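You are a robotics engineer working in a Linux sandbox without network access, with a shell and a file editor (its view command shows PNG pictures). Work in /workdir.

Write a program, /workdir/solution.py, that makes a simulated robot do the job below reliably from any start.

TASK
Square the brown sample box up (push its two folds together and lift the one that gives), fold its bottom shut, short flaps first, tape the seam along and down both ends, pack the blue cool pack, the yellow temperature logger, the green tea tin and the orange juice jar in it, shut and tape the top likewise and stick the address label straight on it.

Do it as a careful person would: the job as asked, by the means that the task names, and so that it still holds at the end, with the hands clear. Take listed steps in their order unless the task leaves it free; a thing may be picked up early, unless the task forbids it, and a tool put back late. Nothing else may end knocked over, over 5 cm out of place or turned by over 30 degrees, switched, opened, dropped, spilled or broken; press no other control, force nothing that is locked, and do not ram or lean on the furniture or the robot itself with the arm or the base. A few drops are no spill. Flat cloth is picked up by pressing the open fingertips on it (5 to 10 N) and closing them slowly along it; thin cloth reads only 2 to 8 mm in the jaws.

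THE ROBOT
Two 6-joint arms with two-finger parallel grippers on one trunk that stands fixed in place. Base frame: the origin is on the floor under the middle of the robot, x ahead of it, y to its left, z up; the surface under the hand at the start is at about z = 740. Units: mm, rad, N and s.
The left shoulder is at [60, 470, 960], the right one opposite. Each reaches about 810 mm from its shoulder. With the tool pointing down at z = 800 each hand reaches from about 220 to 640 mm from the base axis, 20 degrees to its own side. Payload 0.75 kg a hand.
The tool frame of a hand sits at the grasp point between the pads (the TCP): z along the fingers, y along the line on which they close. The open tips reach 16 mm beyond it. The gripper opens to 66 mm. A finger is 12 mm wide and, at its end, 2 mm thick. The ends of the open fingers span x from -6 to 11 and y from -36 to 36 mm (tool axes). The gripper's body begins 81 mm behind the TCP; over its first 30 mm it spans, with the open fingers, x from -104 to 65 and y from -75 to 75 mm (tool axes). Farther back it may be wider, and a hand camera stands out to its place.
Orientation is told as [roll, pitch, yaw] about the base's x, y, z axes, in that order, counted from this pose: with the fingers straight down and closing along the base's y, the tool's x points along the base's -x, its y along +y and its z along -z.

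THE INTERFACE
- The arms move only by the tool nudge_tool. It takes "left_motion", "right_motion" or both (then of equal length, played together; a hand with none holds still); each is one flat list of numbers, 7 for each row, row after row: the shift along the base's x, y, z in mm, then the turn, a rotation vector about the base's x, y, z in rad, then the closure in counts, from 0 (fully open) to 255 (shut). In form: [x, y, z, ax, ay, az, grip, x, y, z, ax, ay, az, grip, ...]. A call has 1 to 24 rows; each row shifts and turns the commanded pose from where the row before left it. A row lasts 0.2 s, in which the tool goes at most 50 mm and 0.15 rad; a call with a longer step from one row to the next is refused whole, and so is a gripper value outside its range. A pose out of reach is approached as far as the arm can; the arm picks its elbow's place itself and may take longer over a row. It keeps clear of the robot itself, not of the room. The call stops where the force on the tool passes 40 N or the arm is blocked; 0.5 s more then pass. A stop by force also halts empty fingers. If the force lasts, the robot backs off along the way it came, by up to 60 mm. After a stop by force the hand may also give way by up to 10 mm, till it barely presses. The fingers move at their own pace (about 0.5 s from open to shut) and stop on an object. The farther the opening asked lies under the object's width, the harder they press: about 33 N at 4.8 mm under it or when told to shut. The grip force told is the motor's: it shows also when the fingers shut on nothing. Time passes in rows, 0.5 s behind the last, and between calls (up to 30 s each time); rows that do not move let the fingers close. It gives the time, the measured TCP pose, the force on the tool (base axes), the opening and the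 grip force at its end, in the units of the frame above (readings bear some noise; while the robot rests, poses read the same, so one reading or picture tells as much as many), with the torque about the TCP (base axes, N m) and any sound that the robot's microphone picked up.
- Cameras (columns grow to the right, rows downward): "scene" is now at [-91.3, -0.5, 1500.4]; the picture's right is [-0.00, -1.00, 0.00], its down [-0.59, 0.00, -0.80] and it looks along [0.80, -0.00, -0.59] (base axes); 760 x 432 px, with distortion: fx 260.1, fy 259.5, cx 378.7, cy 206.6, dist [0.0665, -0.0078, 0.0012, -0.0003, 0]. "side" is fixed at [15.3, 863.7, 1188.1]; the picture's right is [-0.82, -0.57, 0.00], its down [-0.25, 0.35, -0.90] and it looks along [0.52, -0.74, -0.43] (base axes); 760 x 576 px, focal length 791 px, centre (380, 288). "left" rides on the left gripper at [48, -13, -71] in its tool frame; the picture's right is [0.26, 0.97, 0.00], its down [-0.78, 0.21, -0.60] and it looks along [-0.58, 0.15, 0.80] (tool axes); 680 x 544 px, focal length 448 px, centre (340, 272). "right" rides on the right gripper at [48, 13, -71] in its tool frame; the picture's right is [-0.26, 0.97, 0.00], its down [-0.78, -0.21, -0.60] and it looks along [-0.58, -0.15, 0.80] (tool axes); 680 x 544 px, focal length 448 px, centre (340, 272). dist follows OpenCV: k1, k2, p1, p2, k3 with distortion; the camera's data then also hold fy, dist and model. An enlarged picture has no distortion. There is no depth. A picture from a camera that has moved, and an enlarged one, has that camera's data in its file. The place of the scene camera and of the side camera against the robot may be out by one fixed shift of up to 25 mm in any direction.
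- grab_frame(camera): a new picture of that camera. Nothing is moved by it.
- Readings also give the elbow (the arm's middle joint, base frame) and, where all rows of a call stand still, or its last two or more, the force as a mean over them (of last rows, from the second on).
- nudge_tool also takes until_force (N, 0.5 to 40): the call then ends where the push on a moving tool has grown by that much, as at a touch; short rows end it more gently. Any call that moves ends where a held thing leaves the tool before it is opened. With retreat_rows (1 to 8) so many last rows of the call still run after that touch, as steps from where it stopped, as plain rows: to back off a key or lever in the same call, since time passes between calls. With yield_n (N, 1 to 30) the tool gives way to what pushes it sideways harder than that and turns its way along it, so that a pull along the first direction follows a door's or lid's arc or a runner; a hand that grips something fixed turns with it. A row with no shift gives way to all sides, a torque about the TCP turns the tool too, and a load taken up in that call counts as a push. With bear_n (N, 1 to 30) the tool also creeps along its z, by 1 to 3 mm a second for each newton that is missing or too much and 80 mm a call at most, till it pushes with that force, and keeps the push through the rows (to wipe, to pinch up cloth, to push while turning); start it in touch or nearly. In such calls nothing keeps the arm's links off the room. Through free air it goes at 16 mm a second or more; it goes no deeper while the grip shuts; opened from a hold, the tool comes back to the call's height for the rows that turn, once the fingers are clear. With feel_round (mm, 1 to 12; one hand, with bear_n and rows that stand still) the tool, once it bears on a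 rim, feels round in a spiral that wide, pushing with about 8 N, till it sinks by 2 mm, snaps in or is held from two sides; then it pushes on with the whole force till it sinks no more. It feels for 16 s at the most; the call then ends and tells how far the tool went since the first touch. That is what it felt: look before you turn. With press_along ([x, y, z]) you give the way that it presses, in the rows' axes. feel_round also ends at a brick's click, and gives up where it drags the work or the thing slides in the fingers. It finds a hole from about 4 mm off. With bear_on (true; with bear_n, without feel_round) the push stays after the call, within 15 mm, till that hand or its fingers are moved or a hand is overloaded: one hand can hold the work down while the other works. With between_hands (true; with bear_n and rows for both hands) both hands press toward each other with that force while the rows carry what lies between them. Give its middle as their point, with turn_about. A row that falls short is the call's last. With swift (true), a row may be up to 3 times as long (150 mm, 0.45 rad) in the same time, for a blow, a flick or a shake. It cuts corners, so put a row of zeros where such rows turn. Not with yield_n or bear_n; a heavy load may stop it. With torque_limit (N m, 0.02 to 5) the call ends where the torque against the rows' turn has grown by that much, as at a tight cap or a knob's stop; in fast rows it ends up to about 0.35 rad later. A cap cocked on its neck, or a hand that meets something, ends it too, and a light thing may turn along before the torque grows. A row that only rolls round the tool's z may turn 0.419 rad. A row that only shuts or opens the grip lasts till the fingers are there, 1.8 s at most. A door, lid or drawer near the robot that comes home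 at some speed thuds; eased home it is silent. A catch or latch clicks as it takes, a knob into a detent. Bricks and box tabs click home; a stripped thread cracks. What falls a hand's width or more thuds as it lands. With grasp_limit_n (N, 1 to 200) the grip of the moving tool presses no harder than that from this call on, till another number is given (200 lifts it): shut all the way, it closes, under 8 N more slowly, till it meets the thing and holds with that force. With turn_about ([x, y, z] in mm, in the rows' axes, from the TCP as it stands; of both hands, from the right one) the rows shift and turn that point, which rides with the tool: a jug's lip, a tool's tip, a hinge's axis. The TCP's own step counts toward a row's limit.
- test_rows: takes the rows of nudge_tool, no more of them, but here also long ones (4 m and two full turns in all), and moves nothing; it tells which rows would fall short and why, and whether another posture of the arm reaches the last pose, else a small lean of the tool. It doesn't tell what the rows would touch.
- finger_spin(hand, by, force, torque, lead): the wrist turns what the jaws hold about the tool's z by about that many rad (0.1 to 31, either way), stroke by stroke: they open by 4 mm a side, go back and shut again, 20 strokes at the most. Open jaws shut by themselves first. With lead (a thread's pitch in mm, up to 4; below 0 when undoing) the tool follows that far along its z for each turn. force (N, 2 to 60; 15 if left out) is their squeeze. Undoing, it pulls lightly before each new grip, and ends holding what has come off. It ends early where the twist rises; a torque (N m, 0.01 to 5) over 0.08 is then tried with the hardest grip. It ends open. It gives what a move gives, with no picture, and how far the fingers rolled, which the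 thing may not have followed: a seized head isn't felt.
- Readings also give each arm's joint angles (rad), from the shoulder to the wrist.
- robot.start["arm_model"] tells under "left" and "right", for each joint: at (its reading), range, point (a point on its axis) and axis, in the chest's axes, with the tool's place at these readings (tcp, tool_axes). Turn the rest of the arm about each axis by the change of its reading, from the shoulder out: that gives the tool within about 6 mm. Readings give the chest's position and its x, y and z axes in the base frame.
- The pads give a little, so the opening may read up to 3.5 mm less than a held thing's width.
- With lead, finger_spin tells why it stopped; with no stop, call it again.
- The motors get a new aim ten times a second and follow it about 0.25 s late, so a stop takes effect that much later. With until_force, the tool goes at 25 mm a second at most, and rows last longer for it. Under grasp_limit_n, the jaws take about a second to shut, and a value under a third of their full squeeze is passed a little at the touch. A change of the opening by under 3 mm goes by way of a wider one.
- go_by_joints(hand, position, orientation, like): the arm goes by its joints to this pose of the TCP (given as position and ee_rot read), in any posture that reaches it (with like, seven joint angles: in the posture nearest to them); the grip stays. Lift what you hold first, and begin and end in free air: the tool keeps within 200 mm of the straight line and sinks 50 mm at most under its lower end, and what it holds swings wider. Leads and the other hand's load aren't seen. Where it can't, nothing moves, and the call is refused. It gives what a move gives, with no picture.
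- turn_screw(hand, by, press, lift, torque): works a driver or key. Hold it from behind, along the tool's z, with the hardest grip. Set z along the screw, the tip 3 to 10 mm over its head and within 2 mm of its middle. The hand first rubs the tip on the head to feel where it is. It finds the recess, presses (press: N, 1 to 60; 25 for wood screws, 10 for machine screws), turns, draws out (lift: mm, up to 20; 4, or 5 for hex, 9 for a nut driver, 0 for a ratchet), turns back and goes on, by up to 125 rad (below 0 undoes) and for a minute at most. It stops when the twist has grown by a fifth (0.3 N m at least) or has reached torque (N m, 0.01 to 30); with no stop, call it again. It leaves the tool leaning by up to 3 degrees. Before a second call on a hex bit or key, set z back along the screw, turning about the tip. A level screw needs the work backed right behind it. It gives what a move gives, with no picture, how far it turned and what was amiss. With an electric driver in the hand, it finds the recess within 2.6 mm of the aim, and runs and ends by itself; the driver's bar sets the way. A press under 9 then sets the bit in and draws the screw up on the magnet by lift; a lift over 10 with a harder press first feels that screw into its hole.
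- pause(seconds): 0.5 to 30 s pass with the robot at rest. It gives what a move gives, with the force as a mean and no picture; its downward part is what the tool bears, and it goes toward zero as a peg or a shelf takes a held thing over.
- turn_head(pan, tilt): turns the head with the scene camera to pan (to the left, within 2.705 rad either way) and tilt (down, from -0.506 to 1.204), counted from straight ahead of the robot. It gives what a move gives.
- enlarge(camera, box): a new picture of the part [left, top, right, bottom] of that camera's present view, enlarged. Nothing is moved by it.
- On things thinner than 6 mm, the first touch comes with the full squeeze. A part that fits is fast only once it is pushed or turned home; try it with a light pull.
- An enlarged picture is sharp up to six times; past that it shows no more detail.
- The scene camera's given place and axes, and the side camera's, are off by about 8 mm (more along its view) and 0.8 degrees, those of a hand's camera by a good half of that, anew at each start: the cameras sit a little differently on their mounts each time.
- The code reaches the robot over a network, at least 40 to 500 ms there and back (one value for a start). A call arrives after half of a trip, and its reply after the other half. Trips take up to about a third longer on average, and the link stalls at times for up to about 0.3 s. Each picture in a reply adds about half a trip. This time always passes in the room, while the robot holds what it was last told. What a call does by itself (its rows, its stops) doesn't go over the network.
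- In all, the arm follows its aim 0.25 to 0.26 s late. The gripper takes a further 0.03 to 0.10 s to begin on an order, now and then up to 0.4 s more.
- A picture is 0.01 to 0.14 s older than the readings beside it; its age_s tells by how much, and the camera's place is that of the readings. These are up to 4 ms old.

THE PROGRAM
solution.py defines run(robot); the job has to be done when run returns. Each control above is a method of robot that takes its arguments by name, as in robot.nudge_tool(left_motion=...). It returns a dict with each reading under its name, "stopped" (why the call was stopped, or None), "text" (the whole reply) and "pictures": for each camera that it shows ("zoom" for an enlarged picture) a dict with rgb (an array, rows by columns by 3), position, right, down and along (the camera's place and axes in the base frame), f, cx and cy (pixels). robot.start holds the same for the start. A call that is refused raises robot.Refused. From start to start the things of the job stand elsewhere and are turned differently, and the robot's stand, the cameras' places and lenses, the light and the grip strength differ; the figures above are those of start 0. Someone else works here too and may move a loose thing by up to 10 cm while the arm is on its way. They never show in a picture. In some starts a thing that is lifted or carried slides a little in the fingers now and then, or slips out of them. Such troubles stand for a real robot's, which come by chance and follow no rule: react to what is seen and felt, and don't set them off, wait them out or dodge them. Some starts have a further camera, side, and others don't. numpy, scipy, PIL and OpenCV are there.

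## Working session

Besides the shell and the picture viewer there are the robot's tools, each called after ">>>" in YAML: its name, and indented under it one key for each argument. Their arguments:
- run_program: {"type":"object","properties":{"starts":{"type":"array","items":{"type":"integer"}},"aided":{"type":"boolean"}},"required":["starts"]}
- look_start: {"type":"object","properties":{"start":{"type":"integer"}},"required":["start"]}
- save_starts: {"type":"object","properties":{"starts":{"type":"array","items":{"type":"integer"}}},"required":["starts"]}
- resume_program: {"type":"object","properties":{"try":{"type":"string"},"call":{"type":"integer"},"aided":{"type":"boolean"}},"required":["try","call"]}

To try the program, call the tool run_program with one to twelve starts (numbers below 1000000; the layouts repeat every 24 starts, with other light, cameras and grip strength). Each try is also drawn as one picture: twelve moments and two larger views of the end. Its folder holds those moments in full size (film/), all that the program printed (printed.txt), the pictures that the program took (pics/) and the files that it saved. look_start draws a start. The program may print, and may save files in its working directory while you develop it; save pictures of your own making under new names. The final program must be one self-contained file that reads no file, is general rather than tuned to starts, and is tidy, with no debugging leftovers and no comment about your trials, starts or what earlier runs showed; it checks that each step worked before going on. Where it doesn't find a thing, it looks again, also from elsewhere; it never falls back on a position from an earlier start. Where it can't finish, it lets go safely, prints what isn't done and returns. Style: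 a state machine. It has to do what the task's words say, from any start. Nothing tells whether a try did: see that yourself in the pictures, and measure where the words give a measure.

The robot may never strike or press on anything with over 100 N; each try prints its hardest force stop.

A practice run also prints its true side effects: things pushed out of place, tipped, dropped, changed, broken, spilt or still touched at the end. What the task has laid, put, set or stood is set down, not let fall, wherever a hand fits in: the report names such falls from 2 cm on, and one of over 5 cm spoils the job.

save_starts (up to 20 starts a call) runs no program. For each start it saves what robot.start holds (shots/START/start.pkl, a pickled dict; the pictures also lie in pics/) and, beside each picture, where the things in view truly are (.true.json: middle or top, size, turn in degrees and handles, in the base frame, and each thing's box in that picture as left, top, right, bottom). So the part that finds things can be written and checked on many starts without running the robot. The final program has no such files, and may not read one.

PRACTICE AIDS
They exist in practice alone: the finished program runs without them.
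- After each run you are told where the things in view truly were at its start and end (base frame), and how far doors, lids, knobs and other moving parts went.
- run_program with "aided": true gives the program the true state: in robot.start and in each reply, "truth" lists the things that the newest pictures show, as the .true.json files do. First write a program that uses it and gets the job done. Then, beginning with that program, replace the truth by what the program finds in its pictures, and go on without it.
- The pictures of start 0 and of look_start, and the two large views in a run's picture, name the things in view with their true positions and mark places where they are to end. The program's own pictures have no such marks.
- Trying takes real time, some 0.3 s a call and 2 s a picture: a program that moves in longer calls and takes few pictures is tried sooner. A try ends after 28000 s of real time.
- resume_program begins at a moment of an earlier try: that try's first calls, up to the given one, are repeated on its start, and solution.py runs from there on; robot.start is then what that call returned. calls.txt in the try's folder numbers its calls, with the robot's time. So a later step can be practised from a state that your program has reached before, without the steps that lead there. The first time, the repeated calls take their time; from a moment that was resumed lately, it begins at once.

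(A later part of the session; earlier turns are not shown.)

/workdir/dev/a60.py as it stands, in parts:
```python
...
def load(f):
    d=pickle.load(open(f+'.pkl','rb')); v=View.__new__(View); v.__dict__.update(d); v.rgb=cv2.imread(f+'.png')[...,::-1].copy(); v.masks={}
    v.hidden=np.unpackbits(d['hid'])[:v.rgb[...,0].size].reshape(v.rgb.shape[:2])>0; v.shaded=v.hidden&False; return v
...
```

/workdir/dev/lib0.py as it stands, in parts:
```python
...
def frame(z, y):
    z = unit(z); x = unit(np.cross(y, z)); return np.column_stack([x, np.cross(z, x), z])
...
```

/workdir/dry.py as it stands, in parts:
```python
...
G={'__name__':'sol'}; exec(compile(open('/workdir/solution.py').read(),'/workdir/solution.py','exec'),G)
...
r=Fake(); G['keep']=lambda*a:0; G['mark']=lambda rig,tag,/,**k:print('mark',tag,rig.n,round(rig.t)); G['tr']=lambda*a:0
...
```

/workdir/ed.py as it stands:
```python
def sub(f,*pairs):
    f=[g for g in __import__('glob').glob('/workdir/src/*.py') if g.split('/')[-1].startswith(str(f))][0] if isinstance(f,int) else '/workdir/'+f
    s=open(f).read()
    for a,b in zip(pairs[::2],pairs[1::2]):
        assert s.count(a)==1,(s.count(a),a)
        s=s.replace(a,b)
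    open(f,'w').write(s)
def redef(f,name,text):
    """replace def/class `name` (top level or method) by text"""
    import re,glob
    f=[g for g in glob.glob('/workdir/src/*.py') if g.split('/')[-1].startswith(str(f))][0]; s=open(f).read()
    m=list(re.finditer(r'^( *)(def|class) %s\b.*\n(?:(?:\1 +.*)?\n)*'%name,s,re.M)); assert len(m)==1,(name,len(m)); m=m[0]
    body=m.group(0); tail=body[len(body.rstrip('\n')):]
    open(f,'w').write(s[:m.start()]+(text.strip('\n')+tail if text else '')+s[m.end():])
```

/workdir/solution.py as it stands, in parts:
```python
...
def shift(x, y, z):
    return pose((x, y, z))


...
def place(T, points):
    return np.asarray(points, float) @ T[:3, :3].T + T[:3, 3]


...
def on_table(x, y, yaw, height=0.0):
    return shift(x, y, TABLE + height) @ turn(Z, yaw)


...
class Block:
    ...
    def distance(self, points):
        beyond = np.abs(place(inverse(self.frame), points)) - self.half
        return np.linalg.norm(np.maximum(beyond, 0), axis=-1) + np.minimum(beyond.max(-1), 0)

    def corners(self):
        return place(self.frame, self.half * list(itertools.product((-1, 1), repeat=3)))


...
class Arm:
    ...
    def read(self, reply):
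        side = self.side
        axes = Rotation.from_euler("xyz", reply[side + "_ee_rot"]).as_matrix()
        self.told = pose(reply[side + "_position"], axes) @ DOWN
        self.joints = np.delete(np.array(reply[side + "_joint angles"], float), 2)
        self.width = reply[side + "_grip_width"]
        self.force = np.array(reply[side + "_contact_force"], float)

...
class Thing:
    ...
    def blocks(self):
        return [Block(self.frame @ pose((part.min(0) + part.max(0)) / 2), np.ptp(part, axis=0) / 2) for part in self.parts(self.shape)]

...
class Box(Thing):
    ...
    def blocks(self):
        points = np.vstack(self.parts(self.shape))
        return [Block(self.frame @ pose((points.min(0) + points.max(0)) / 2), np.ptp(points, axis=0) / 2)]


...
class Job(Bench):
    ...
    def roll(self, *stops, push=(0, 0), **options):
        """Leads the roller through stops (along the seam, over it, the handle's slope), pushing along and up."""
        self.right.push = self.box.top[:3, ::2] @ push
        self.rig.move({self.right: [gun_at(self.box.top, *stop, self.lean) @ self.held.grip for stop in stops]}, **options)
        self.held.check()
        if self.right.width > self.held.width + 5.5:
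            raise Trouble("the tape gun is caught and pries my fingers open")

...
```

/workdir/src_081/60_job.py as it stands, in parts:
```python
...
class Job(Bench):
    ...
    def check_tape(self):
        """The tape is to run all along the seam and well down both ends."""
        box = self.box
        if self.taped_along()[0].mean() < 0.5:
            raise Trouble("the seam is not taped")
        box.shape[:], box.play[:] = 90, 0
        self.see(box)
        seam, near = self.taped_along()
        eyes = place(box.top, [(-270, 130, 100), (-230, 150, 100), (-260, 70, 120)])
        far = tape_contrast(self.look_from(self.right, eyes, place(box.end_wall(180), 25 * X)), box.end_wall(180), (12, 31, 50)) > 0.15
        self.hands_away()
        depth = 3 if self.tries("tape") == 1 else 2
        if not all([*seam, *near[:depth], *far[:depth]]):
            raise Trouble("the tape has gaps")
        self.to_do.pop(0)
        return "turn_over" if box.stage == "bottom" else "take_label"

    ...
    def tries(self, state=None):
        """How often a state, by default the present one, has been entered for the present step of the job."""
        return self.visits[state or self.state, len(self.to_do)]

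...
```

```bash
cd /workdir && ./gp 081_164 175 192; echo; ./gp 081_159 156 216 | awk 'NR%2==0 || NR>42'
```

```text
175 grip [-1. 30.] pitch -6 yaw 0 tilt 91 read [-13.  -2.  14.] true [-16.   3.  14.] w 21.6 
177 grip [-1. 30.] pitch -6 yaw 0 tilt 91 read [-12.  -3.  15.] true [-15.   2.  14.] w 21.6 
178 grip [-1. 30.] pitch -6 yaw 0 tilt 91 read [-12.  -3.  15.] true [-15.   2.  14.] w 21.6 
179 grip [-1. 30.] pitch -5 yaw -0 tilt 90 read [-12.  -3.  14.] true [-14.   4.  14.] w 21.6 
180 grip [-1. 30.] pitch -5 yaw 3 tilt 90 read [90. -1.  9.] true [79.  5. 13.] w 22.1 rip, rip
181 grip [-1. 31.] pitch -5 yaw 3 tilt 90 read [91. -1. 10.] true [79.  4. 13.] w 22.1 
182 grip [-1. 30.] pitch -5 yaw 3 tilt 90 read [92. -1.  9.] true [80.  5. 13.] w 22.1 
183 grip [-0. 31.] pitch -5 yaw 3 tilt 90 read [123.  -1.   9.] true [112.   5.  13.] w 22.1 rip
185 grip [-1. 30.] pitch -5 yaw -0 tilt 76 read [140.  -5.   1.] true [139.   1.   4.] w 22.2 rip
186 grip [-2. 30.] pitch -5 yaw -0 tilt 76 read [141.  -5.  -1.] true [139.   2.   3.] w 22.2 
187 grip [-2. 31.] pitch -5 yaw -0 tilt 76 read [141.  -4.  -5.] true [139.   1.  -2.] w 22.2 
188 grip [-3. 31.] pitch -5 yaw 0 tilt 75 read [138.  -6.  -6.] true [135.  -2.  -1.] w 22.2 
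189 grip [-2. 31.] pitch -5 yaw -0 tilt 76 read [129. -11.   3.] true [127.  -6.   7.] w 22.2 
190 grip [-1. 31.] pitch -6 yaw 4 tilt 77 read [129.  -5. -11.] true [126.  -5.   6.] w 22.9 
191 grip [ 1. 31.] pitch -4 yaw 12 tilt 89 read [106.  -6. -11.] true [72.  3. 13.] w 24.5 rip
192 grip [-3. 30.] pitch -6 yaw -5 tilt 90 read [146.   1.  98.] true [159.   4.  96.] w 22.5 rip, snap

158 grip [ 6. 73.] pitch -3 yaw -0 tilt 0 read [-392.   16. -129.] true [-385.   11. -178.] w 49.5 
161 grip [ 9. 30.] pitch 1 yaw -2 tilt 11 read [-390.    9. -166.] true [-389.   16. -163.] w 22.3 
163 grip [ 6. 28.] pitch -18 yaw 0 tilt 80 read [-370.   55.  -92.] true [-356.    9. -103.] w 21.8 
166 grip [ 6. 28.] pitch -18 yaw 0 tilt 80 read [-351.   10. -108.] true [-350.   15. -105.] w 21.8 
168 grip [ 9. 30.] pitch -2 yaw -1 tilt 14 read [-374.   -0. -213.] true [-382.   12. -162.] w 21.8 
170 grip [ 6. 65.] pitch -3 yaw 2 tilt 0 read [-390.   24. -138.] true [-379.   10. -179.] w 35.9 
172 grip [  4. 128.] pitch -3 yaw 2 tilt 0 read [-395.   31.  -74.] true [-379.   10. -178.] w 35.9 
176 grip [ 5. 73.] pitch -3 yaw 0 tilt 0 read [-385.   15. -128.] true [-379.   10. -178.] w 50.1 
179 grip [ 7. 31.] pitch -3 yaw 0 tilt 0 read [-382.   11. -171.] true [-379.   10. -179.] w 50.1 
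181 grip [ 4. 25.] pitch -16 yaw 0 tilt 79 read [-365.   58.  -95.] true [-355.   19. -107.] w 21.8 
183 grip [ 2. 23.] pitch -16 yaw 0 tilt 111 read [-181.    6.   23.] true [-185.  -35.   29.] w 21.8 
186 grip [-0. 23.] pitch -16 yaw 0 tilt 95 read [-161.    6.  -37.] true [-160.   11.  -38.] w 21.8 
188 grip [-0. 23.] pitch -16 yaw -0 tilt 95 read [-159.    6.  -38.] true [-157.   11.  -38.] w 21.8 
190 grip [ 0. 23.] pitch -16 yaw 1 tilt 95 read [-143.    4.  -45.] true [-142.   10.  -49.] w 21.8 
192 grip [ 2. 23.] pitch -17 yaw 8 tilt 95 read [-135.    6.    9.] true [-143.    8.  -15.] w 23.3 rip
194 grip [ 1. 23.] pitch -16 yaw 1 tilt 98 read [-135.    5.   24.] true [-137.   11.   23.] w 22.0 
196 grip [ 3. 23.] pitch -15 yaw -0 tilt 98 read [-106.   -1.   15.] true [-102.   10.   16.] w 22.0 rip
198 grip [ 2. 24.] pitch -15 yaw -0 tilt 98 read [-12.  -0.  15.] true [-10.   8.  15.] w 22.0 rip, rip
201 grip [ 1. 24.] pitch -14 yaw -0 tilt 98 read [-9.  1. 14.] true [-7. 10. 15.] w 22.0 
203 grip [ 2. 24.] pitch -14 yaw -0 tilt 98 read [-9.  1. 14.] true [-7. 11. 15.] w 22.0 
205 grip [ 3. 25.] pitch -12 yaw -0 tilt 94 read [97. -2. 11.] true [100.  15.  12.] w 22.0 rip
206 grip [ 3. 25.] pitch -11 yaw 1 tilt 94 read [93. -4. 12.] true [94. 17. 14.] w 22.1 
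207 grip [ 4. 25.] pitch -11 yaw -0 tilt 91 read [135.   3.  -7.] true [138.  23.  -5.] w 22.0 rip
209 grip [ 6. 26.] pitch -8 yaw -7 tilt 79 read [137. -10.  14.] true [146.  22.  -2.] w 23.4 
210 grip [ 5. 26.] pitch -8 yaw -7 tilt 79 read [139.  -7.   6.] true [148.  26. -10.] w 23.4 
211 grip [ 5. 26.] pitch -8 yaw -8 tilt 78 read [135.  -8.  -2.] true [144.  25. -19.] w 23.4 
212 grip [ 5. 26.] pitch -9 yaw -7 tilt 78 read [130.  -9.  -2.] true [138.  21. -19.] w 23.4 
213 grip [ 5. 26.] pitch -8 yaw -8 tilt 78 read [126.  -1. -31.] true [139.  31. -46.] w 23.4 
214 grip [ 4. 25.] pitch -9 yaw -8 tilt 91 read [118.  -3. -30.] true [145.  24. -36.] w 23.4 snap
215 grip [ 2. 24.] pitch -10 yaw -3 tilt 92 read [145.   2.  91.] true [157.  26.  92.] w 22.2 
216 grip [ 2. 25.] pitch -10 yaw -3 tilt 92 read [145.   1.  93.] true [157.  24.  93.] w 22.2 
```

```bash
cd /workdir && python3 - <<'E'
from ed import *
sub(60,'depth = 3 if self.tries("tape") == 1 else 2','depth = 3 if self.tries("tape") < 4 else 2')
E
cat dry.py; cat dryall
```

```text
#!/usr/bin/env python3
"""dry.py START [checkpoint-tag]: runs solution.py (dev build) on a purely kinematic stand-in, to catch slips and reach problems."""
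import sys,os,pickle,glob,json,runpy,numpy as np
from scipy.spatial.transform import Rotation
D='/tmp/dry/'+sys.argv[1]; os.makedirs(D,exist_ok=True); os.chdir(D)
G={'__name__':'sol'}; exec(compile(open('/workdir/solution.py').read(),'/workdir/solution.py','exec'),G)
st=int(sys.argv[1]); tag=sys.argv[2] if len(sys.argv)>2 else None
class Fake:
    class Refused(Exception): pass
    floor={}
    def __init__(s):
        s.start=pickle.load(open(f'/workdir/shots/{st%24}/start.pkl','rb')); s.r=dict(s.start); s.A={h:G['Arm'](h,s.start) for h in('left','right')}; s.c={h:a.command for h,a in s.A.items()}
        s.truth=[t for f in glob.glob(f'/workdir/shots/{st%24}/pics/*.true.json') for t in json.load(open(f))['things']]; s.start['truth']=s.truth
    def rep(s,p={}): return dict(s.r,pictures=p,text='time',stopped=None,truth=s.truth)
    def nudge_tool(s,**k):
        for h,a in s.A.items():
            if h+'_motion' not in k: continue
            if 'rig' in globals(): b=getattr(rig,h); a.pushing,a.load,a.push_point=b.pushing,b.load,b.push_point
            rows=np.reshape(k[h+'_motion'],(-1,7)); assert len(rows)<=24; n=len(rows); q0=a.ideal_joints(s.c[h],a.joints)
            for w in rows:
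                assert np.linalg.norm(w[:3])<=50 and np.linalg.norm(w[3:6])<=.15
                s.c[h]=G['stepped'](s.c[h],w[:6]); q=a.ideal_joints(s.c[h],q0)
                if abs(q-q0).max()>.45: print('JUMP',G['STATE'].get('state'),h,q0,q)
                q0=q; q=q+a.sag(q); a.joints=np.clip(a.joints,q-G['DEAD_BAND'],q+G['DEAD_BAND'])
            T=a.ideal_pose(a.joints); s.r[h+'_position']=list(T[:3,3]); s.r[h+'_ee_rot']=list(Rotation.from_matrix((T@G['DOWN'])[:3,:3]).as_euler('xyz')); s.r[h+'_joint angles']=list(np.insert(a.joints,2,0)); s.r[h+'_grip_width']=max(66*(1-w[6]/255),s.floor.get(h,0))
        s.r['time_s']+=n*.2+.8; return s.rep()
    def go_by_joints(s,hand,position,orientation,like):
        if os.environ.get('J'): print('JOINTS',G['STATE'].get('state'),hand,np.round(s.A[hand].joints,2).tolist(),np.round(np.delete(like,2),2).tolist(),np.round(position),np.round(orientation,3).tolist())
        s.c[hand]=G['pose'](position,Rotation.from_euler('xyz',orientation).as_matrix())@G['DOWN']; s.A[hand].joints=np.delete(like,2); return s.nudge_tool(**{hand+'_motion':[0]*6+[255*(1-s.r[hand+'_grip_width']/66)]})
    def grab_frame(s,camera): return s.rep({camera:s.start['pictures'][camera]})
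    def enlarge(s,camera,box): return s.rep({'zoom':s.start['pictures'][camera]})
    def __getattr__(s,n): return lambda **k:s.rep()
r=Fake(); G['keep']=lambda*a:0; G['mark']=lambda rig,tag,/,**k:print('mark',tag,rig.n,round(rig.t)); G['tr']=lambda*a:0
if os.environ.get('Q','1')=='1': G['show']=lambda*a:0
rig=G['restore'](r); S=G['STATE']
T=G['TRUTH']; flat=G['on_table'](*T['left wall']['centre'][:2],T['inside']['yaw']+90)@G['shift'](0,-120,0)
G['calibrate']=lambda *a:flat; G['spot_flat_box']=lambda *a:flat
if tag:
    if ':' in tag: d=[d for d in G['snaps'](glob.glob('/workdir/runs/%s_start%d/snaps.pkl'%(tag.split(':')[0],st))[0]) if d['n']<=int(tag.split(':')[1])][-1]; print('snapshot at call',d['n'])
    else: d=[d for f in sorted(glob.glob('/workdir/cache/*_*_*.pkl'),key=os.path.getmtime) for d in [pickle.load(open(f,'rb'))] if d['tag']==tag][-1]; d['state']['tag']=tag
    G['apply_snap'](rig,d); tag=S.get('tag')
    for a,x in zip(rig.arms,d['arms']): a.__dict__.update(x); a.bias[:]=0; a.restart(); r.c[a.side]=a.command; r.A[a.side].joints=a.joints
    r.nudge_tool(left_motion=[0]*7,right_motion=[0]*7)
G['DRY']=True
_room=G['room']; BAD=[]
def room(t):
    r=_room(t); t=np.atleast_2d(t)
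    if r<0: BAD.append((round(r,2),t[0],t[len(t)//2],t[-1]))
    return r
G['room']=room
import traceback
def hook(t,e,tb): print('DRY FAIL',repr(e),[(f.name,f.lineno) for f in traceback.extract_tb(tb)[1:]],BAD[-1:] if 'reach' in str(e) else '')
sys.excepthook=hook
G['main'](rig,S,tag); print('dry ok',rig.n,'calls',round(rig.t),'s')
#!/bin/bash
cd /workdir; export OMP_NUM_THREADS=1 OPENBLAS_NUM_THREADS=1; for i in ${@:-$(seq 0 23)}; do echo $i; done | xargs -P2 -I{} sh -c 'o=$(./dry.py {}); echo {} jumps $(echo "$o" | grep -c JUMP) $(echo "$o" | grep -v JUMP | cut -c1-250)' | sort -n | awk "!/dry ok/ || /Trouble|EXC|TQ/" | head -${N:-8}
```

```bash
cd /workdir && python3 - <<'E'
import json,glob,numpy as np
names=['brown sample box','red tape gun','address label','blue cool pack','yellow temperature logger','green tea tin','orange juice jar']
for s in range(24):
    T={}
    for f in glob.glob(f'shots/{s}/pics/*.true.json'):
        for t in json.load(open(f))['things']: T[t['name']]=t
    print('%2d'%s,' | '.join('%4d %4d %4d'%(*T[n]['centre'][:2],T[n]['yaw']) if n in T and i<3 else '%4d %4d'%tuple(T[n]['centre'][:2]) if n in T else '   -' for i,n in enumerate(names)))
E
```

```text
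 0  489  138 -100 |    - |  561 -421  -66 |  582  355 |  520  529 |  444  345 |  375  510
 1  295  137  -67 |  440 -209    8 |  440 -403  -92 |  476  340 |  332  525 |  317  358 |  442  497
 2  485   24  -94 |    - |  394 -546  -81 |  388  288 |  515  210 |  422  435 |  593  337
 3  415  170  -90 |  424 -233    5 |  410 -390  -90 |  585  454 |  416  466 |  301  328 |  407  358
 4  485   94  -96 |  449 -302   10 |  562 -473  -97 |  628  291 |  437  331 |  387  452 |  355  304
 5  456  127 -107 |  543 -284   -6 |  485 -493  -71 |  643  384 |  482  451 |  386  446 |  402  351
 6  459   48  -82 |  526 -359   15 |  420 -567  -94 |  454  355 |  681  257 |  332  302 |  561  248
 7  414   61  -83 |  407 -305    2 |  384 -498  -83 |  502  464 |  430  342 |  346  442 |  470  251
 8  490  112  -87 |    - |  407 -496  -55 |  638  383 |  373  544 |  300  356 |  521  368
 9  380   17  -94 |    - |  454 -576  -57 |  487  307 |  428  439 |  298  250 |  451  192
10  400   33  -76 |  485 -348   -6 |  436 -540  -90 |  594  260 |  446  345 |  291  262 |  383  221
11  515  170  -90 |    - |  510 -390  -90 |  514  537 |  685  375 |  347  464 |  407  548
12  407   57  -85 |    - |  489 -531  -97 |  559  400 |  384  381 |  322  268 |  424  273
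13  404   99  -83 |  580 -279    2 |  490 -492  -58 |  604  320 |  480  380 |  401  324 |  445  502
14  350  217  -58 |  476 -155    8 |  345 -342 -118 |  540  480 |  440  443 |  314  599 |  339  448
15  433  133  -79 |  547 -199   -5 |  397 -409 -114 |  486  399 |  694  358 |  391  453 |  503  520
16  395  181  -91 |  494 -243   19 |  554 -466  -73 |  480  355 |  657  423 |  463  456 |  363  521
17  451   75  -96 |  431 -296   10 |  499 -524  -94 |  580  315 |  391  275 |  413  361 |  476  282
18    - |  469 -336   -1 |  366 -494 -111 |  463  279 |  319  331 |  432  402 |  596  369
19  486  202  -93 |  411 -199   -8 |  373 -418  -63 |  469  426 |  431  553 |  322  418 |  327  545
20  415   20  -90 |    - |  410 -540  -90 |  495  310 |  399  330 |  407  213 |  250  317
21  470   47 -114 |    - |  519 -567  -83 |  642  286 |  323  392 |  502  277 |  401  258
22  351  118  -76 |  472 -248   21 |  454 -512  -70 |  614   90 |  424  436 |  374  322 |  296  336
23  385  104  -70 |  442 -296   -1 |  448 -493  -92 |  559  427 |  646  229 |  308  325 |  316  433
```

```bash
cd /workdir && cat dev/job.py | cut -c1-260; grep -n "TRUTH" dev/tail.py | cut -c1-220
```

```text
_tc,_so,_tr,_att=tape_contrast,Box.stands_out,Arm.trail,Job.attempt; TROUBLES=[]
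def tape_contrast(v,f,p):
    if DRY: return np.ones(len(p))*(STATE['state']!='check_turned')
    r=_tc(v,f,p); note('  M',STATE['rig'].n,'tape' if v.joints is not None else 'strip',(r*10).round().astype(int)); return r
_ab=areas_in_box
def areas_in_box(*a): r=[999]*4 if DRY else _ab(*a); note('  M',STATE['rig'].n,'in box',[int(x) for x in r]); return r
def _x(s,*a): r=0 if DRY else _so(s,*a); note('  M',STATE['rig'].n,'short flap %.2f'%r); return r
def _y(s): r=_tr(s)*(not DRY); note('  M',STATE['rig'].n,'trail',r); return r
def _z(s,f,*a):
    def g(*a):
        try: return f(*a)
        except Exception as e:
            TROUBLES.append(e); note('  T',s.rig.n,f.__name__,e); print(s.rig.n,end=' ')
            if not isinstance(e,Trouble): print([(x.name,x.lineno) for x in traceback.extract_tb(e.__traceback__)[1:]])
            if isinstance(e,Trouble): e.args=(str(e).split(';')[0].replace(' (the readings are from after the stop)',''),)
            raise
    g.__name__=f.__name__; return _att(s,g,*a)
Box.stands_out,Arm.trail,Job.attempt=_x,_y,_z
MAXT=9; STOP=None; FITS=[]
def name_of(t): return next((n for n in TRUTH if n.endswith(t.name)),None)
def flaps(): return ' '.join(f"{''.join(w[0] for w in n.split())}={t['now']:.0f}" for n,t in sorted(TRUTH.items()) if 'now' in t and (abs(t['now'])>.5))
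def vs_truth(job,t,frame):
    if 'gauge' not in STATE or not TRUTH: return ''
    g=STATE['gauge']
    if t is job.box:
        I=inverse(t.centre)@g
        return ' '.join(f"{n[0]}{n[1]}{place(I,TRUTH[n]['centre'])}" for n in('brown sample box','back wall','left wall','right wall') if n in TRUTH)+' '+flaps()
    n=name_of(t)
    if not n: return 'no truth'
    x=TRUTH[n]; c=place(inverse(frame)@g,x['centre'])
    if t is job.gun: return f"true off {c-(ROLL+(-36.8,-10,-1))} {place(inverse(frame)@g,x['handles'][0])-ROLL-(-130.6,-26.6,-1)} tilt {x['tilt']}"
    return f"true off {c} yaw {wrap(x['yaw']+heading(g[:,0])-heading(frame[:,0]),90):.1f} tilt {x['tilt']}"
_fit=Thing.fit
def _f(s,views,guess,*a,**k):
    if DRY: return (0. if s.name=='address label' and STATE['state']=='lay_label' else 1.),guess,s.shape
    r=_fit(s,views,guess,*a,**k)
    if STATE['state']=='check_label' and s.name!='box': print('label q %.1f'%r[0],six(inverse(guess)@r[1])[[0,1,5]])
    if STATE['state']=='lay_label' and len(a)==2: h=STATE['held']; b=heading(h.grip[:,2]); print('hang q %.2f b %.0f askew %.1f'%(r[0],b,wrap(heading(r[1][:,1])-heading((h.arm.now@inverse(h.grip))[:,1]))-np.interp(b,(45,60,90),(13,11,0))))
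    if not k or k.get('reaches')==s.reaches or ('dice' in k or k.get('reaches')==s.reaches[-3:]) and r[0]>s.last: s.last=r[0]; FITS.append(dict(n=STATE['rig'].n,state=STATE['state'],name=s.name,views=[getattr(v,'tag',None) for v in views],shaded=[np.packbits(v
    return r
Thing.fit=_f; Thing.last=0
def _si(s,view):
    q=s.fit([view],s.frame,(8,8,0,0,0,6),(8,5))[0]; note('  M',STATE['rig'].n,'shows',s.name.replace('tape','the'),'%.2f'%q,vs_truth(type('J',(),dict(box=None,gun=STATE['gun'])),s,s.frame)); return q>s.glimpse
Thing.shows_in=_si
_keep=keep
def keep(view,tag): _keep(view,tag); view.tag=tag
_see,_held,_roll,_cal=Bench.glance,Bench.see_gun_in_hand,Job.roll,calibrate
def _s(s,t,arm=None,**k):
    d=_see(s,t,arm,**k); note(' ',s.rig.n,'see',t.name,'q %.2f %s'%(t.last,'' if d else 'LOST'),t.frame[:2,3],'%.1f'%heading(t.frame[:,0]),t.shape if len(t.shape) else '',vs_truth(s,t,t.frame)); return d
def _h(s,*a):
    g=s.held.grip; r=_held(s,*a); h=s.held; note(' ',s.rig.n,'held',h.thing.name,'q %.2f'%r,six(g@inverse(h.grip)),'w',h.arm.width,vs_truth(s,h.thing,h.arm.now@inverse(h.grip))); return r
def _r(s,*a,**k): _roll(s,*a,**k); note('   ',s.rig.n,'roll',np.array(a[-1]),k.get('push',''),'->',place(inverse(s.box.top)@s.right.now@inverse(s.held.grip),ROLLER),'w',s.right.width,'q4 %.2f'%s.right.joints[4])
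_press=Rig.press
def _pr(s,f):
    _press(s,f); note('   ',s.n,'press',*[f"{a.side[0]} {np.linalg.norm(a.push):.0f}N off {place(a.now,a.push_point)-place(a.goal,a.push_point)} F {a.force}" for a in f])
Bench.glance,Bench.see_gun_in_hand,Job.roll,Rig.press=_s,_h,_r,_pr
_reach=Arm.reach
def _re(s,poses,near):
    try: return _reach(s,poses,near)
    except Trouble:
        t=s.track(poses,near); m=np.minimum(t-JOINT_LOW,JOINT_HIGH-t)+SHORTFALL; i,j=np.unravel_index(m.argmin(),m.shape); b=STATE['box'].frame
        print('  q%d=%.2f at %d/%d'%(j,t[i,j],i,len(t)),'/'.join(f.name for f in traceback.extract_stack()[-6:-1]),b is not None and np.r_[b[:2,3],heading(b[:,0])].round()); raise
Arm.reach=_re
def six(T): return np.r_[T[:3,3],np.degrees(rotvec_of(T[:3,:3]))]
def make_job(rig):
    job=Job(rig.robot if rig.robot.start['time_s']==0 else type('R',(),dict(start=pickle.load(open('/workdir/shots/3/start.pkl','rb')))))
    Thing.way_home=None; Thing.astray=False
    if 'loose' in STATE: STATE.setdefault('packed',sum(t not in STATE['loose'] for t in STATE['goods']))
    for k,v in job.__dict__.items(): STATE.setdefault(k,v)
    for t in (STATE['box'],STATE['gun'],STATE['gun'].handle,STATE['label'],*STATE['goods']):
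        if 'period' in t.__dict__:
            t.symmetry=t.__dict__.pop('period')
            if t in STATE['goods'][2:]: t.__class__=Vessel; t.shape,t.play=vec(0),vec(0)
    if not len(STATE['gun'].shape): g=STATE['gun']; g.shape,g.play=vec(0),vec(0); g.colours.append(None)
    STATE.update(rig=rig,left=rig.left,right=rig.right,arms=rig.arms); job.__dict__=STATE; return job
def dry_world(job):
    def spot(s,*view):
        n=name_of(s)
        if s is job.box: return .9+.1*(s.stage=='bottom'),s.frame,s.shape
        if n is None: return 1.,job.box.frame@shift(0,-420,0),s.shape
        x=TRUTH[n]; F=on_table(*x['centre'][:2],x['yaw']+90*(s is job.label)); return 1.,F@shift(-44,-15.6,0) if s is job.gun else F,s.shape
    c=Bench.carry; dice=np.random.default_rng()
    def carry(s,*a): c(s,*a); s.box.frame=s.box.frame@twist(dice.uniform(-1,1,6)*(9,9,0,0,0,3.5))@turn(Z,-1.2*s.packed*(a[1][1,0]>.5))
    Bench.carry=carry; Box.spot=Thing.spot=spot; j=Rig.jaws; p=Bench.pick
    def pick(s,arm,t,seats,grips,width,*a,**k): s.rig.robot.floor={arm.side:width}; return p(s,arm,t,seats,grips,width,*a,**k)
    Bench.pick=pick
def start_hook(job): pass
def main(rig,S,tag):
    job=make_job(rig); T0=dict(TRUTH)
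    if DRY: dry_world(job)
    start_hook(job)
    try:
        while job.state not in('done',STOP):
            note('==',job.state,job.box.stage,'call',rig.n,'t',round(rig.t),'cpu %.0f'%time.process_time()); old=job.state
            job.advance()
            if len(TROUBLES)>MAXT*(not DRY): print('EXC too many troubles'); break
            if old=='survey' and 'left wall' in T0: STATE['gauge']=job.box.frame@shift(0,35,0)@inverse(on_table(*T0['left wall']['centre'][:2],T0['inside']['yaw']+90)); note('gauge',six(STATE['gauge']))
            rig.call('pause',seconds=0.5); _snap(rig)
    finally: print('ended in',job.state,job.box.stage,'call',rig.n,*(['TQ',*('%s %s %s %s %.1f;'%(*k,v) for k,v in TQ.items())] if TQ else [])); pickle.dump(FITS,open('fits.pkl','wb'))
def tq(a,q):
    elbow,wrist,axes,tool=a.links(q); hand=pose(wrist+HAND*tool[:,2],tool)@a.mirror
    t=lambda f,at: np.cross(at-SHOULDER,f)@axes[1]/1000
    return t(-7.8*Z,SHOULDER+about_z(q[0])@about_y(q[1])@vec(20.7,0,226.5))+t(-7.2*Z,elbow+.63*(wrist-elbow))+t(-6.9*Z,wrist+tool@vec(-20,0,100))+t(-a.load[0]*Z,place(hand,a.load[1]))+t(-place(a.mirror,a.pushing),place(hand,a.push_point))
TQ={}; _rt=Arm.row_to
def _rw(a,q):
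    if q[1]<a.aim_joints[1]-.004 and 'box' in STATE:
        t=tq(a,q); k=(a.side[0],STATE['state'],STATE['box'].stage[0],'near' if q[0]>1 else 'far')
        if t>TQ.get(k,10.2): TQ[k]=round(float(t),1)
    return _rt(a,q)
Arm.row_to=_rw
_fp=Bench.finds_in_place
def _fip(s,t,goals,arm=None):
    if arm:
        p=goals[arm]; c=s.clearance(finely(p[:4]),Thing.blocks(s.box)),s.clearance(p[1:3],s.neighbours(t)); note('  M',s.rig.n,'room',t.name,'box %.0f others %.0f ease %.2f'%(*c,arm.ease(p)[0]))
        if DRY and (c[0]<30 or c[1]<5): print('ROOM',t.name,'%.0f %.0f'%c)
    return _fp(s,t,goals,arm)
Bench.finds_in_place=_fip
4:LOG=[]; TRUTH={}; DRY=False
12:    if r['pictures']: TRUTH.clear()
13:    TRUTH.update({t['name'].replace('brown sample box ',''):t for t in r.get('truth',[])})
20:    os.makedirs('views',exist_ok=True); d=dict(view.__dict__); cv2.imwrite(f'views/{tag}.png',d.pop('rgb')[...,::-1]); d.pop('masks'); d.pop('shaded'); d['hid']=np.packbits(d.pop('hidden')); d['truth']=dict(TRUTH); d[
31:    s=' '.join(f"{''.join(w[0] for w in n.split())}={t['now']:.0f}" for n,t in sorted(TRUTH.items()) if 'now' in t)
33:        if n in TRUTH: t=TRUTH[n]; s+=f" | {n[-3:]} {[int(x) for x in t['centre']]} yaw {t['yaw']:.0f} tilt {t['tilt']}"
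62:        rig=Rig(robot); rig.n=0; rig.t=0; rig.sidepic=s['pictures'].get('side'); TRUTH.update({t['name'].replace('brown sample box ',''):t for t in s.get('truth',[])}); return rig
```

```bash
cd /workdir && python3 - <<'E'
s=open('dry.py').read()
s=s.replace("D='/tmp/dry/'+sys.argv[1]","D='/tmp/dry/'+sys.argv[1]+os.environ.get('SYN','')")
s=s.replace("open('/workdir/solution.py').read()","open(os.environ.get('SOL','/workdir/solution.py')).read()")
s=s.replace("T=G['TRUTH']; flat=","""T=G['TRUTH']
if os.environ.get('SYN'):
    dice=np.random.default_rng(int(os.environ['SYN'])*100+st); U=dice.uniform; on_table,shift,place=G['on_table'],G['shift'],G['place']
    GUNS={0:(545,-272,14),2:(520,-385,-3),8:(455,-266,-8),9:(480,-380,10),11:(524,-233,5),12:(410,-310,25),20:(424,-383,5),21:(550,-379,-10)}
    if 'red tape gun' not in T: g=GUNS[st%24]; T['red tape gun']=dict(name='red tape gun',centre=[*g[:2],769],yaw=g[2],tilt=0,handles=[[0,0,0]]); r.truth.append(T['red tape gun'])
    F0=on_table(*T['left wall']['centre'][:2],T['inside']['yaw']+90)@shift(0,-120,0); gn=['blue cool pack','yellow temperature logger','green tea tin','orange juice jar']
    P=np.array([T[n]['centre'][:2] for n in gn]); mid=(P.min(0)+P.max(0))/2
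    def apart(a,b,d): return min(min(k.distance(pts(b)).min() for k in a.blocks()),min(k.distance(pts(a)).min() for k in b.blocks()))>d
    def pts(t): c=np.vstack([k.corners() for k in t.blocks()]); c=np.vstack([c,(c+np.roll(c,2,0))/2,(c+np.roll(c,4,0))/2]); c[:,2]=745; return c
    while 1:
        box,gun,lab,gs=G['Box'](),G['TapeGun'](),G['Label'](),G['goods']()
        F=on_table(*(F0[:2,3]+U(-30,30,2)),np.clip(G['heading'](F0[:,0])+U(-20,20),-26,34)); box.frame=F@shift(0,85,0)
        g=np.r_[np.clip(T['red tape gun']['centre'][0]+U(-60,60),395,590),T['red tape gun']['centre'][1]+U(-25,25),U(-12,27)]; gun.frame=on_table(*g)@shift(-44,-15.6,0)
        l=np.r_[np.clip(T['address label']['centre'][0]+U(-60,60),340,570),max(T['address label']['centre'][1]+U(-25,25),-585),U(-120,-54)]; lab.frame=on_table(*l[:2],l[2]+90)
        if not(apart(box,gun,15) and apart(gun,lab,12)): continue
        done=[box]
        for t in gs:
            for _ in range(200):
                t.frame=on_table(*(mid+U(-1,1,2)*(170,130)),U(-180,180))
                if all(apart(t,o,30) for o in done) and t.frame[0,3]<700 and t.frame[0,3]>min(P[:,0].min(),330)-10: done.append(t); break
        if len(done)==5: break
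    def put(n,xy,yaw):
        for t in r.truth+[T[n]]:
            if t['name'].replace('brown sample box ','')==n: t['centre'][:2]=list(map(float,xy)); t['yaw']=float(yaw)
    put('left wall',place(F,(0,120,0))[:2],0); put('inside',(0,0),G['heading'](F[:,0])-90); put('red tape gun',g[:2],g[2]); put('address label',l[:2],l[2])
    for n,t in zip(gn,gs): put(n,t.frame[:2,3],G['heading'](t.frame[:,0]))
    print('L',*[str(np.r_[t.frame[:2,3],G['heading'](t.frame[:,0])].round().astype(int).tolist()).replace(' ','') for t in (box,gun,lab,*gs)])
flat=""")
open('dry.py','w').write(s)
open('drysyn','w').write('''#!/bin/bash
# drysyn seed... : dry runs on jittered layouts
cd /workdir; export OMP_NUM_THREADS=1 OPENBLAS_NUM_THREADS=1; cp solution.py /tmp/sol_syn.py; export SOL=/tmp/sol_syn.py
for s in "$@"; do for i in $(seq 0 23); do echo $s $i; done; done | xargs -P2 -L1 sh -c 'o=$(SYN=$0 ./dry.py $1); echo $0/$1 jumps $(echo "$o" | grep -c JUMP) $(echo "$o" | grep -v JUMP | cut -c1-250)'
''')
E
chmod +x drysyn; ./b dev/job.py; time SYN=1 ./dry.py 0 | cut -c1-250; nohup ./drysyn 1 2 3 4 5 6 > /tmp/syn1.txt 2>&1 &
```

```text
Traceback (most recent call last):
  File "/workdir/./dry.py", line 60, in <module>
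    put('left wall',place(F,(0,120,0))[:2],0); put('inside',(0,0),G['heading'](F[:,0])-90); put('red tape gun',g[:2],g[2]); put('address label',l[:2],l[2])
                                               ~~~^^^^^^^^^^^^^^^^^^^^^^^^^^^^^^^^^^^^^^^^
  File "/workdir/./dry.py", line 59, in put
    if t['name'].replace('brown sample box ','')==n: t['centre'][:2]=list(map(float,xy)); t['yaw']=float(yaw)
                                                     ~^^^^^^^^^^
KeyError: 'centre'

real	0m0.472s
user	0m0.570s
sys	0m0.094s
```

>>> run_program:
  starts: [1200,1201,1202,1204,1205,1207,1209,1210,1215,1217,1222,1223]
  aided: true

```text
start 1200: the program ran to its end; ended at 1160 s after 562 calls; force stops 0; side effects: none; picture: runs/082_start1200/film.png
truly, at the start (base frame, mm): brown sample box middle [489.0, 138.0, 742.0], turned -100.0 degrees; blue cool pack middle [582.0, 355.0, 752.0], turned 25.0 degrees; brown sample box inside top [445.0, 146.0, 828.0], turned -100.0 degrees; yellow temperature logger middle [520.0, 529.0, 750.0], turned -2.0 degrees; green tea tin middle [444.0, 345.0, 760.0], turned -58.0 degrees; orange juice jar middle [375.0, 510.0, 770.0], turned 165.0 degrees; address label middle [561.0, -421.0, 815.0], turned -66.0 degrees; brown sample box back bottom flap middle [367.0, -13.0, 752.0], turned to 0.0 degrees (shut 90.0, open 0.0); brown sample box back wall middle [459.0, -29.0, 752.0], turned to 178.0 degrees (shut 90.0, open 0.0); brown sample box front bottom flap middle [396.0, 155.0, 742.0], turned to 0.0 degrees (shut 90.0, open 0.0); brown sample box back top flap middle [551.0, -45.0, 752.0], turned to 0.0 degrees (shut 90.0, open 0.0); brown sample box left bottom flap middle [406.0, 189.0,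 749.0], turned to 0.0 degrees (shut 90.0, open 0.0); brown sample box left wall middle [495.0, 173.0, 749.0], turned to 2.0 degrees (shut 90.0, open 0.0); brown sample box front top flap middle [581.0, 122.0, 742.0], turned to 0.0 degrees (shut 90.0, open 0.0); brown sample box left top flap middle [583.0, 157.0, 749.0], turned to 0.0 degrees (shut 90.0, open 0.0); red tape gun middle [616.0, -206.0, 769.0], turned 15.0 degrees
truly, at the end (base frame, mm): brown sample box middle [452.0, 105.0, 792.0], turned -45.0 degrees; blue cool pack middle [388.0, 37.0, 759.0], turned -46.0 degrees; brown sample box inside top [391.0, 43.0, 748.0], turned -45.0 degrees; yellow temperature logger middle [384.0, 40.0, 781.0], turned -45.0 degrees; green tea tin middle [434.0, 83.0, 763.0], turned 89.0 degrees; orange juice jar middle [347.0, -2.0, 774.0], turned 135.0 degrees; address label middle [358.0, 9.0, 845.0], turned -134.0 degrees; label feeder middle [585.0, -411.0, 777.0], turned -66.0 degrees
truly, parts that move: brown sample box back bottom flap turns from 90 (shut) to 0 (open) degrees: 0 at the start, 0 to 90.4 on the way, 90 at the end; brown sample box back wall turns from 90 (shut) to 0 (open) degrees: 178 at the start, 45 to 178 on the way, 90.3 at the end; brown sample box front bottom flap turns from 90 (shut) to 0 (open) degrees: 0 at the start, 0 to 90.4 on the way, 90 at the end; brown sample box back top flap turns from 90 (shut) to 0 (open) degrees: 0 at the start, -72.1 to 90.4 on the way, 90.3 at the end; brown sample box left bottom flap turns from 90 (shut) to 0 (open) degrees: 0 at the start, 0 to 158.7 on the way, 89.7 at the end; brown sample box left wall turns from 90 (shut) to 0 (open) degrees: 2 at the start, 2 to 135 on the way, 89.7 at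 the end; brown sample box front top flap turns from 90 (shut) to 0 (open) degrees: 0 at the start, -69.9 to 90.4 on the way, 90.2 at the end; brown sample box left top flap turns from 90 (shut) to 0 (open) degrees: 0 at the start, 0 to 158.9 on the way, 90 at the end
hang q 0.80 b 60 askew -0.9
label q 1.0 [-0.8 -2.7  0.7]
The parcel is done.
ended in done top call 562 TQ r square_up l far 10.5; r take_gun b far 11.2; r check_gun b far 10.2; r take_gun t far 11.3; r check_gun t far 10.7; r tape t far 11.6; r tape t near 10.7;
real 857 cpu 33

start 1201: the program ran to its end; ended at 1220 s after 576 calls; force stops 1, the hardest at 40 N; side effects: none; picture: runs/082_start1201/film.png
truly, at the start (base frame, mm): brown sample box middle [295.0, 137.0, 742.0], turned -67.0 degrees; blue cool pack middle [476.0, 340.0, 752.0], turned -173.0 degrees; brown sample box inside top [254.0, 120.0, 828.0], turned -67.0 degrees; yellow temperature logger middle [332.0, 525.0, 750.0], turned -150.0 degrees; green tea tin middle [317.0, 358.0, 760.0], turned -131.0 degrees; orange juice jar middle [442.0, 497.0, 770.0], turned 161.0 degrees; address label middle [440.0, -403.0, 815.0], turned -92.0 degrees; brown sample box back wall middle [360.0, -20.0, 752.0], turned to 178.0 degrees (shut 90.0, open 0.0); brown sample box back top flap middle [447.0, 16.0, 752.0], turned to 0.0 degrees (shut 90.0, open 0.0); brown sample box back bottom flap middle [273.0, -56.0, 752.0], turned to 0.0 degrees (shut 90.0, open 0.0); brown sample box right top flap middle [457.0, -18.0, 745.0], turned to -0.0 degrees (shut 90.0, open 0.0); brown sample box left wall middle [281.0, 169.0, 749.0], turned to 2.0 degrees (shut 90.0, open 0.0); brown sample box front top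 flap middle [382.0, 173.0, 742.0], turned to 0.0 degrees (shut 90.0, open 0.0); brown sample box front bottom flap middle [208.0, 101.0, 742.0], turned to 0.0 degrees (shut 90.0, open 0.0); brown sample box left top flap middle [364.0, 204.0, 749.0], turned to 0.0 degrees (shut 90.0, open 0.0); brown sample box left bottom flap middle [198.0, 135.0, 749.0], turned to 0.0 degrees (shut 90.0, open 0.0)
truly, at the end (base frame, mm): brown sample box middle [409.0, 113.0, 792.0], turned -44.0 degrees; blue cool pack middle [348.0, 44.0, 759.0], turned 137.0 degrees; brown sample box inside top [349.0, 51.0, 748.0], turned -44.0 degrees; yellow temperature logger middle [345.0, 42.0, 781.0], turned 133.0 degrees; green tea tin middle [390.0, 92.0, 763.0], turned 23.0 degrees; orange juice jar middle [307.0, 4.0, 774.0], turned -44.0 degrees; address label middle [317.0, 19.0, 845.0], turned -133.0 degrees; label feeder middle [466.0, -404.0, 777.0], turned -92.0 degrees; brown sample box left top flap middle [292.0, 105.0, 839.0], turned to 90.0 degrees (shut 90.0, open 0.0)
truly, parts that move: brown sample box back wall turns from 90 (shut) to 0 (open) degrees: 178 at the start, 45 to 178 on the way, 90.3 at the end; brown sample box back top flap turns from 90 (shut) to 0 (open) degrees: 0 at the start, -72 to 90.4 on the way, 90.3 at the end; brown sample box back bottom flap turns from 90 (shut) to 0 (open) degrees: 0 at the start, 0 to 90.4 on the way, 90 at the end; brown sample box right top flap turns from 90 (shut) to 0 (open) degrees: -0 at the start, -0 to 158.6 on the way, 90 at the end; brown sample box left wall turns from 90 (shut) to 0 (open) degrees: 2 at the start, 2 to 135 on the way, 89.7 at the end; brown sample box front top flap turns from 90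 (shut) to 0 (open) degrees: 0 at the start, -70.9 to 90.3 on the way, 90.2 at the end; brown sample box front bottom flap turns from 90 (shut) to 0 (open) degrees: 0 at the start, -0.9 to 90.4 on the way, 90 at the end; brown sample box left top flap turns from 90 (shut) to 0 (open) degrees: 0 at the start, 0 to 159.1 on the way, 90 at the end
298 Trouble in pack: stopped in row 1 (left hand): the force on the tool passed its limit at 40 N
308 Trouble in check_packed: the temperature logger is not in the box
hang q 0.87 b 75 askew 0.1
label q 1.0 [-2.4 -0.3  0.8]
The parcel is done.
ended in done top call 576 TQ r tape b far 10.4; r tape b near 10.5; r tape t far 11.1; r tape t near 10.6;
real 872 cpu 36

start 1202: the program ran to its end; ended at 1104 s after 538 calls; force stops 0; side effects: none; picture: runs/082_start1202/film.png
truly, at the start (base frame, mm): brown sample box middle [485.0, 24.0, 742.0], turned -94.0 degrees; blue cool pack middle [388.0, 288.0, 752.0], turned 22.0 degrees; brown sample box inside top [441.0, 28.0, 828.0], turned -94.0 degrees; yellow temperature logger middle [515.0, 210.0, 750.0], turned -64.0 degrees; green tea tin middle [422.0, 435.0, 760.0], turned -111.0 degrees; orange juice jar middle [593.0, 337.0, 770.0], turned -30.0 degrees; address label middle [394.0, -546.0, 815.0], turned -81.0 degrees; brown sample box back bottom flap middle [378.0, -138.0, 752.0], turned to 0.0 degrees (shut 90.0, open 0.0); brown sample box back wall middle [472.0, -145.0, 752.0], turned to 178.0 degrees (shut 90.0, open 0.0); brown sample box front bottom flap middle [391.0, 31.0, 742.0], turned to 0.0 degrees (shut 90.0, open 0.0); brown sample box left bottom flap middle [398.0, 66.0, 749.0], turned to 0.0 degrees (shut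 90.0, open 0.0); brown sample box left wall middle [488.0, 59.0, 749.0], turned to 2.0 degrees (shut 90.0, open 0.0); brown sample box back top flap middle [566.0, -152.0, 752.0], turned to 0.0 degrees (shut 90.0, open 0.0); brown sample box front top flap middle [579.0, 17.0, 742.0], turned to 0.0 degrees (shut 90.0, open 0.0); brown sample box left top flap middle [577.0, 52.0, 749.0], turned to 0.0 degrees (shut 90.0, open 0.0); red tape gun middle [482.0, -374.0, 769.0], turned -8.0 degrees
truly, at the end (base frame, mm): brown sample box middle [437.0, 43.0, 792.0], turned -33.0 degrees; blue cool pack middle [387.0, -34.0, 759.0], turned 147.0 degrees; brown sample box inside top [390.0, -30.0, 748.0], turned -33.0 degrees; yellow temperature logger middle [386.0, -37.0, 781.0], turned -33.0 degrees; green tea tin middle [423.0, 18.0, 763.0], turned 52.0 degrees; orange juice jar middle [358.0, -84.0, 774.0], turned -123.0 degrees; address label middle [369.0, -69.0, 845.0], turned -123.0 degrees; label feeder middle [420.0, -542.0, 777.0], turned -81.0 degrees; red tape gun middle [487.0, -375.0, 769.0], turned -10.0 degrees
truly, parts that move: brown sample box back bottom flap turns from 90 (shut) to 0 (open) degrees: 0 at the start, 0 to 90.3 on the way, 90 at the end; brown sample box back wall turns from 90 (shut) to 0 (open) degrees: 178 at the start, 45 to 178 on the way, 90.3 at the end; brown sample box front bottom flap turns from 90 (shut) to 0 (open) degrees: 0 at the start, 0 to 90.3 on the way, 90 at the end; brown sample box left bottom flap turns from 90 (shut) to 0 (open) degrees: 0 at the start, 0 to 158.8 on the way, 89.7 at the end; brown sample box left wall turns from 90 (shut) to 0 (open) degrees: 2 at the start, 2 to 135 on the way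, 89.7 at the end; brown sample box back top flap turns from 90 (shut) to 0 (open) degrees: 0 at the start, -71.1 to 90.4 on the way, 90.3 at the end; brown sample box front top flap turns from 90 (shut) to 0 (open) degrees: 0 at the start, -70.8 to 90.4 on the way, 90.2 at the end; brown sample box left top flap turns from 90 (shut) to 0 (open) degrees: 0 at the start, 0 to 159.2 on the way, 90 at the end
hang q 0.89 b 60 askew -0.2
label q 1.0 [ 1.4  0.5 -0.1]
The parcel is done.
ended in done top call 538 TQ r tape t far 10.3;
real 835 cpu 38

start 1204: the program ran to its end; ended at 1055 s after 549 calls; force stops 0; side effects: none; picture: runs/082_start1204/film.png
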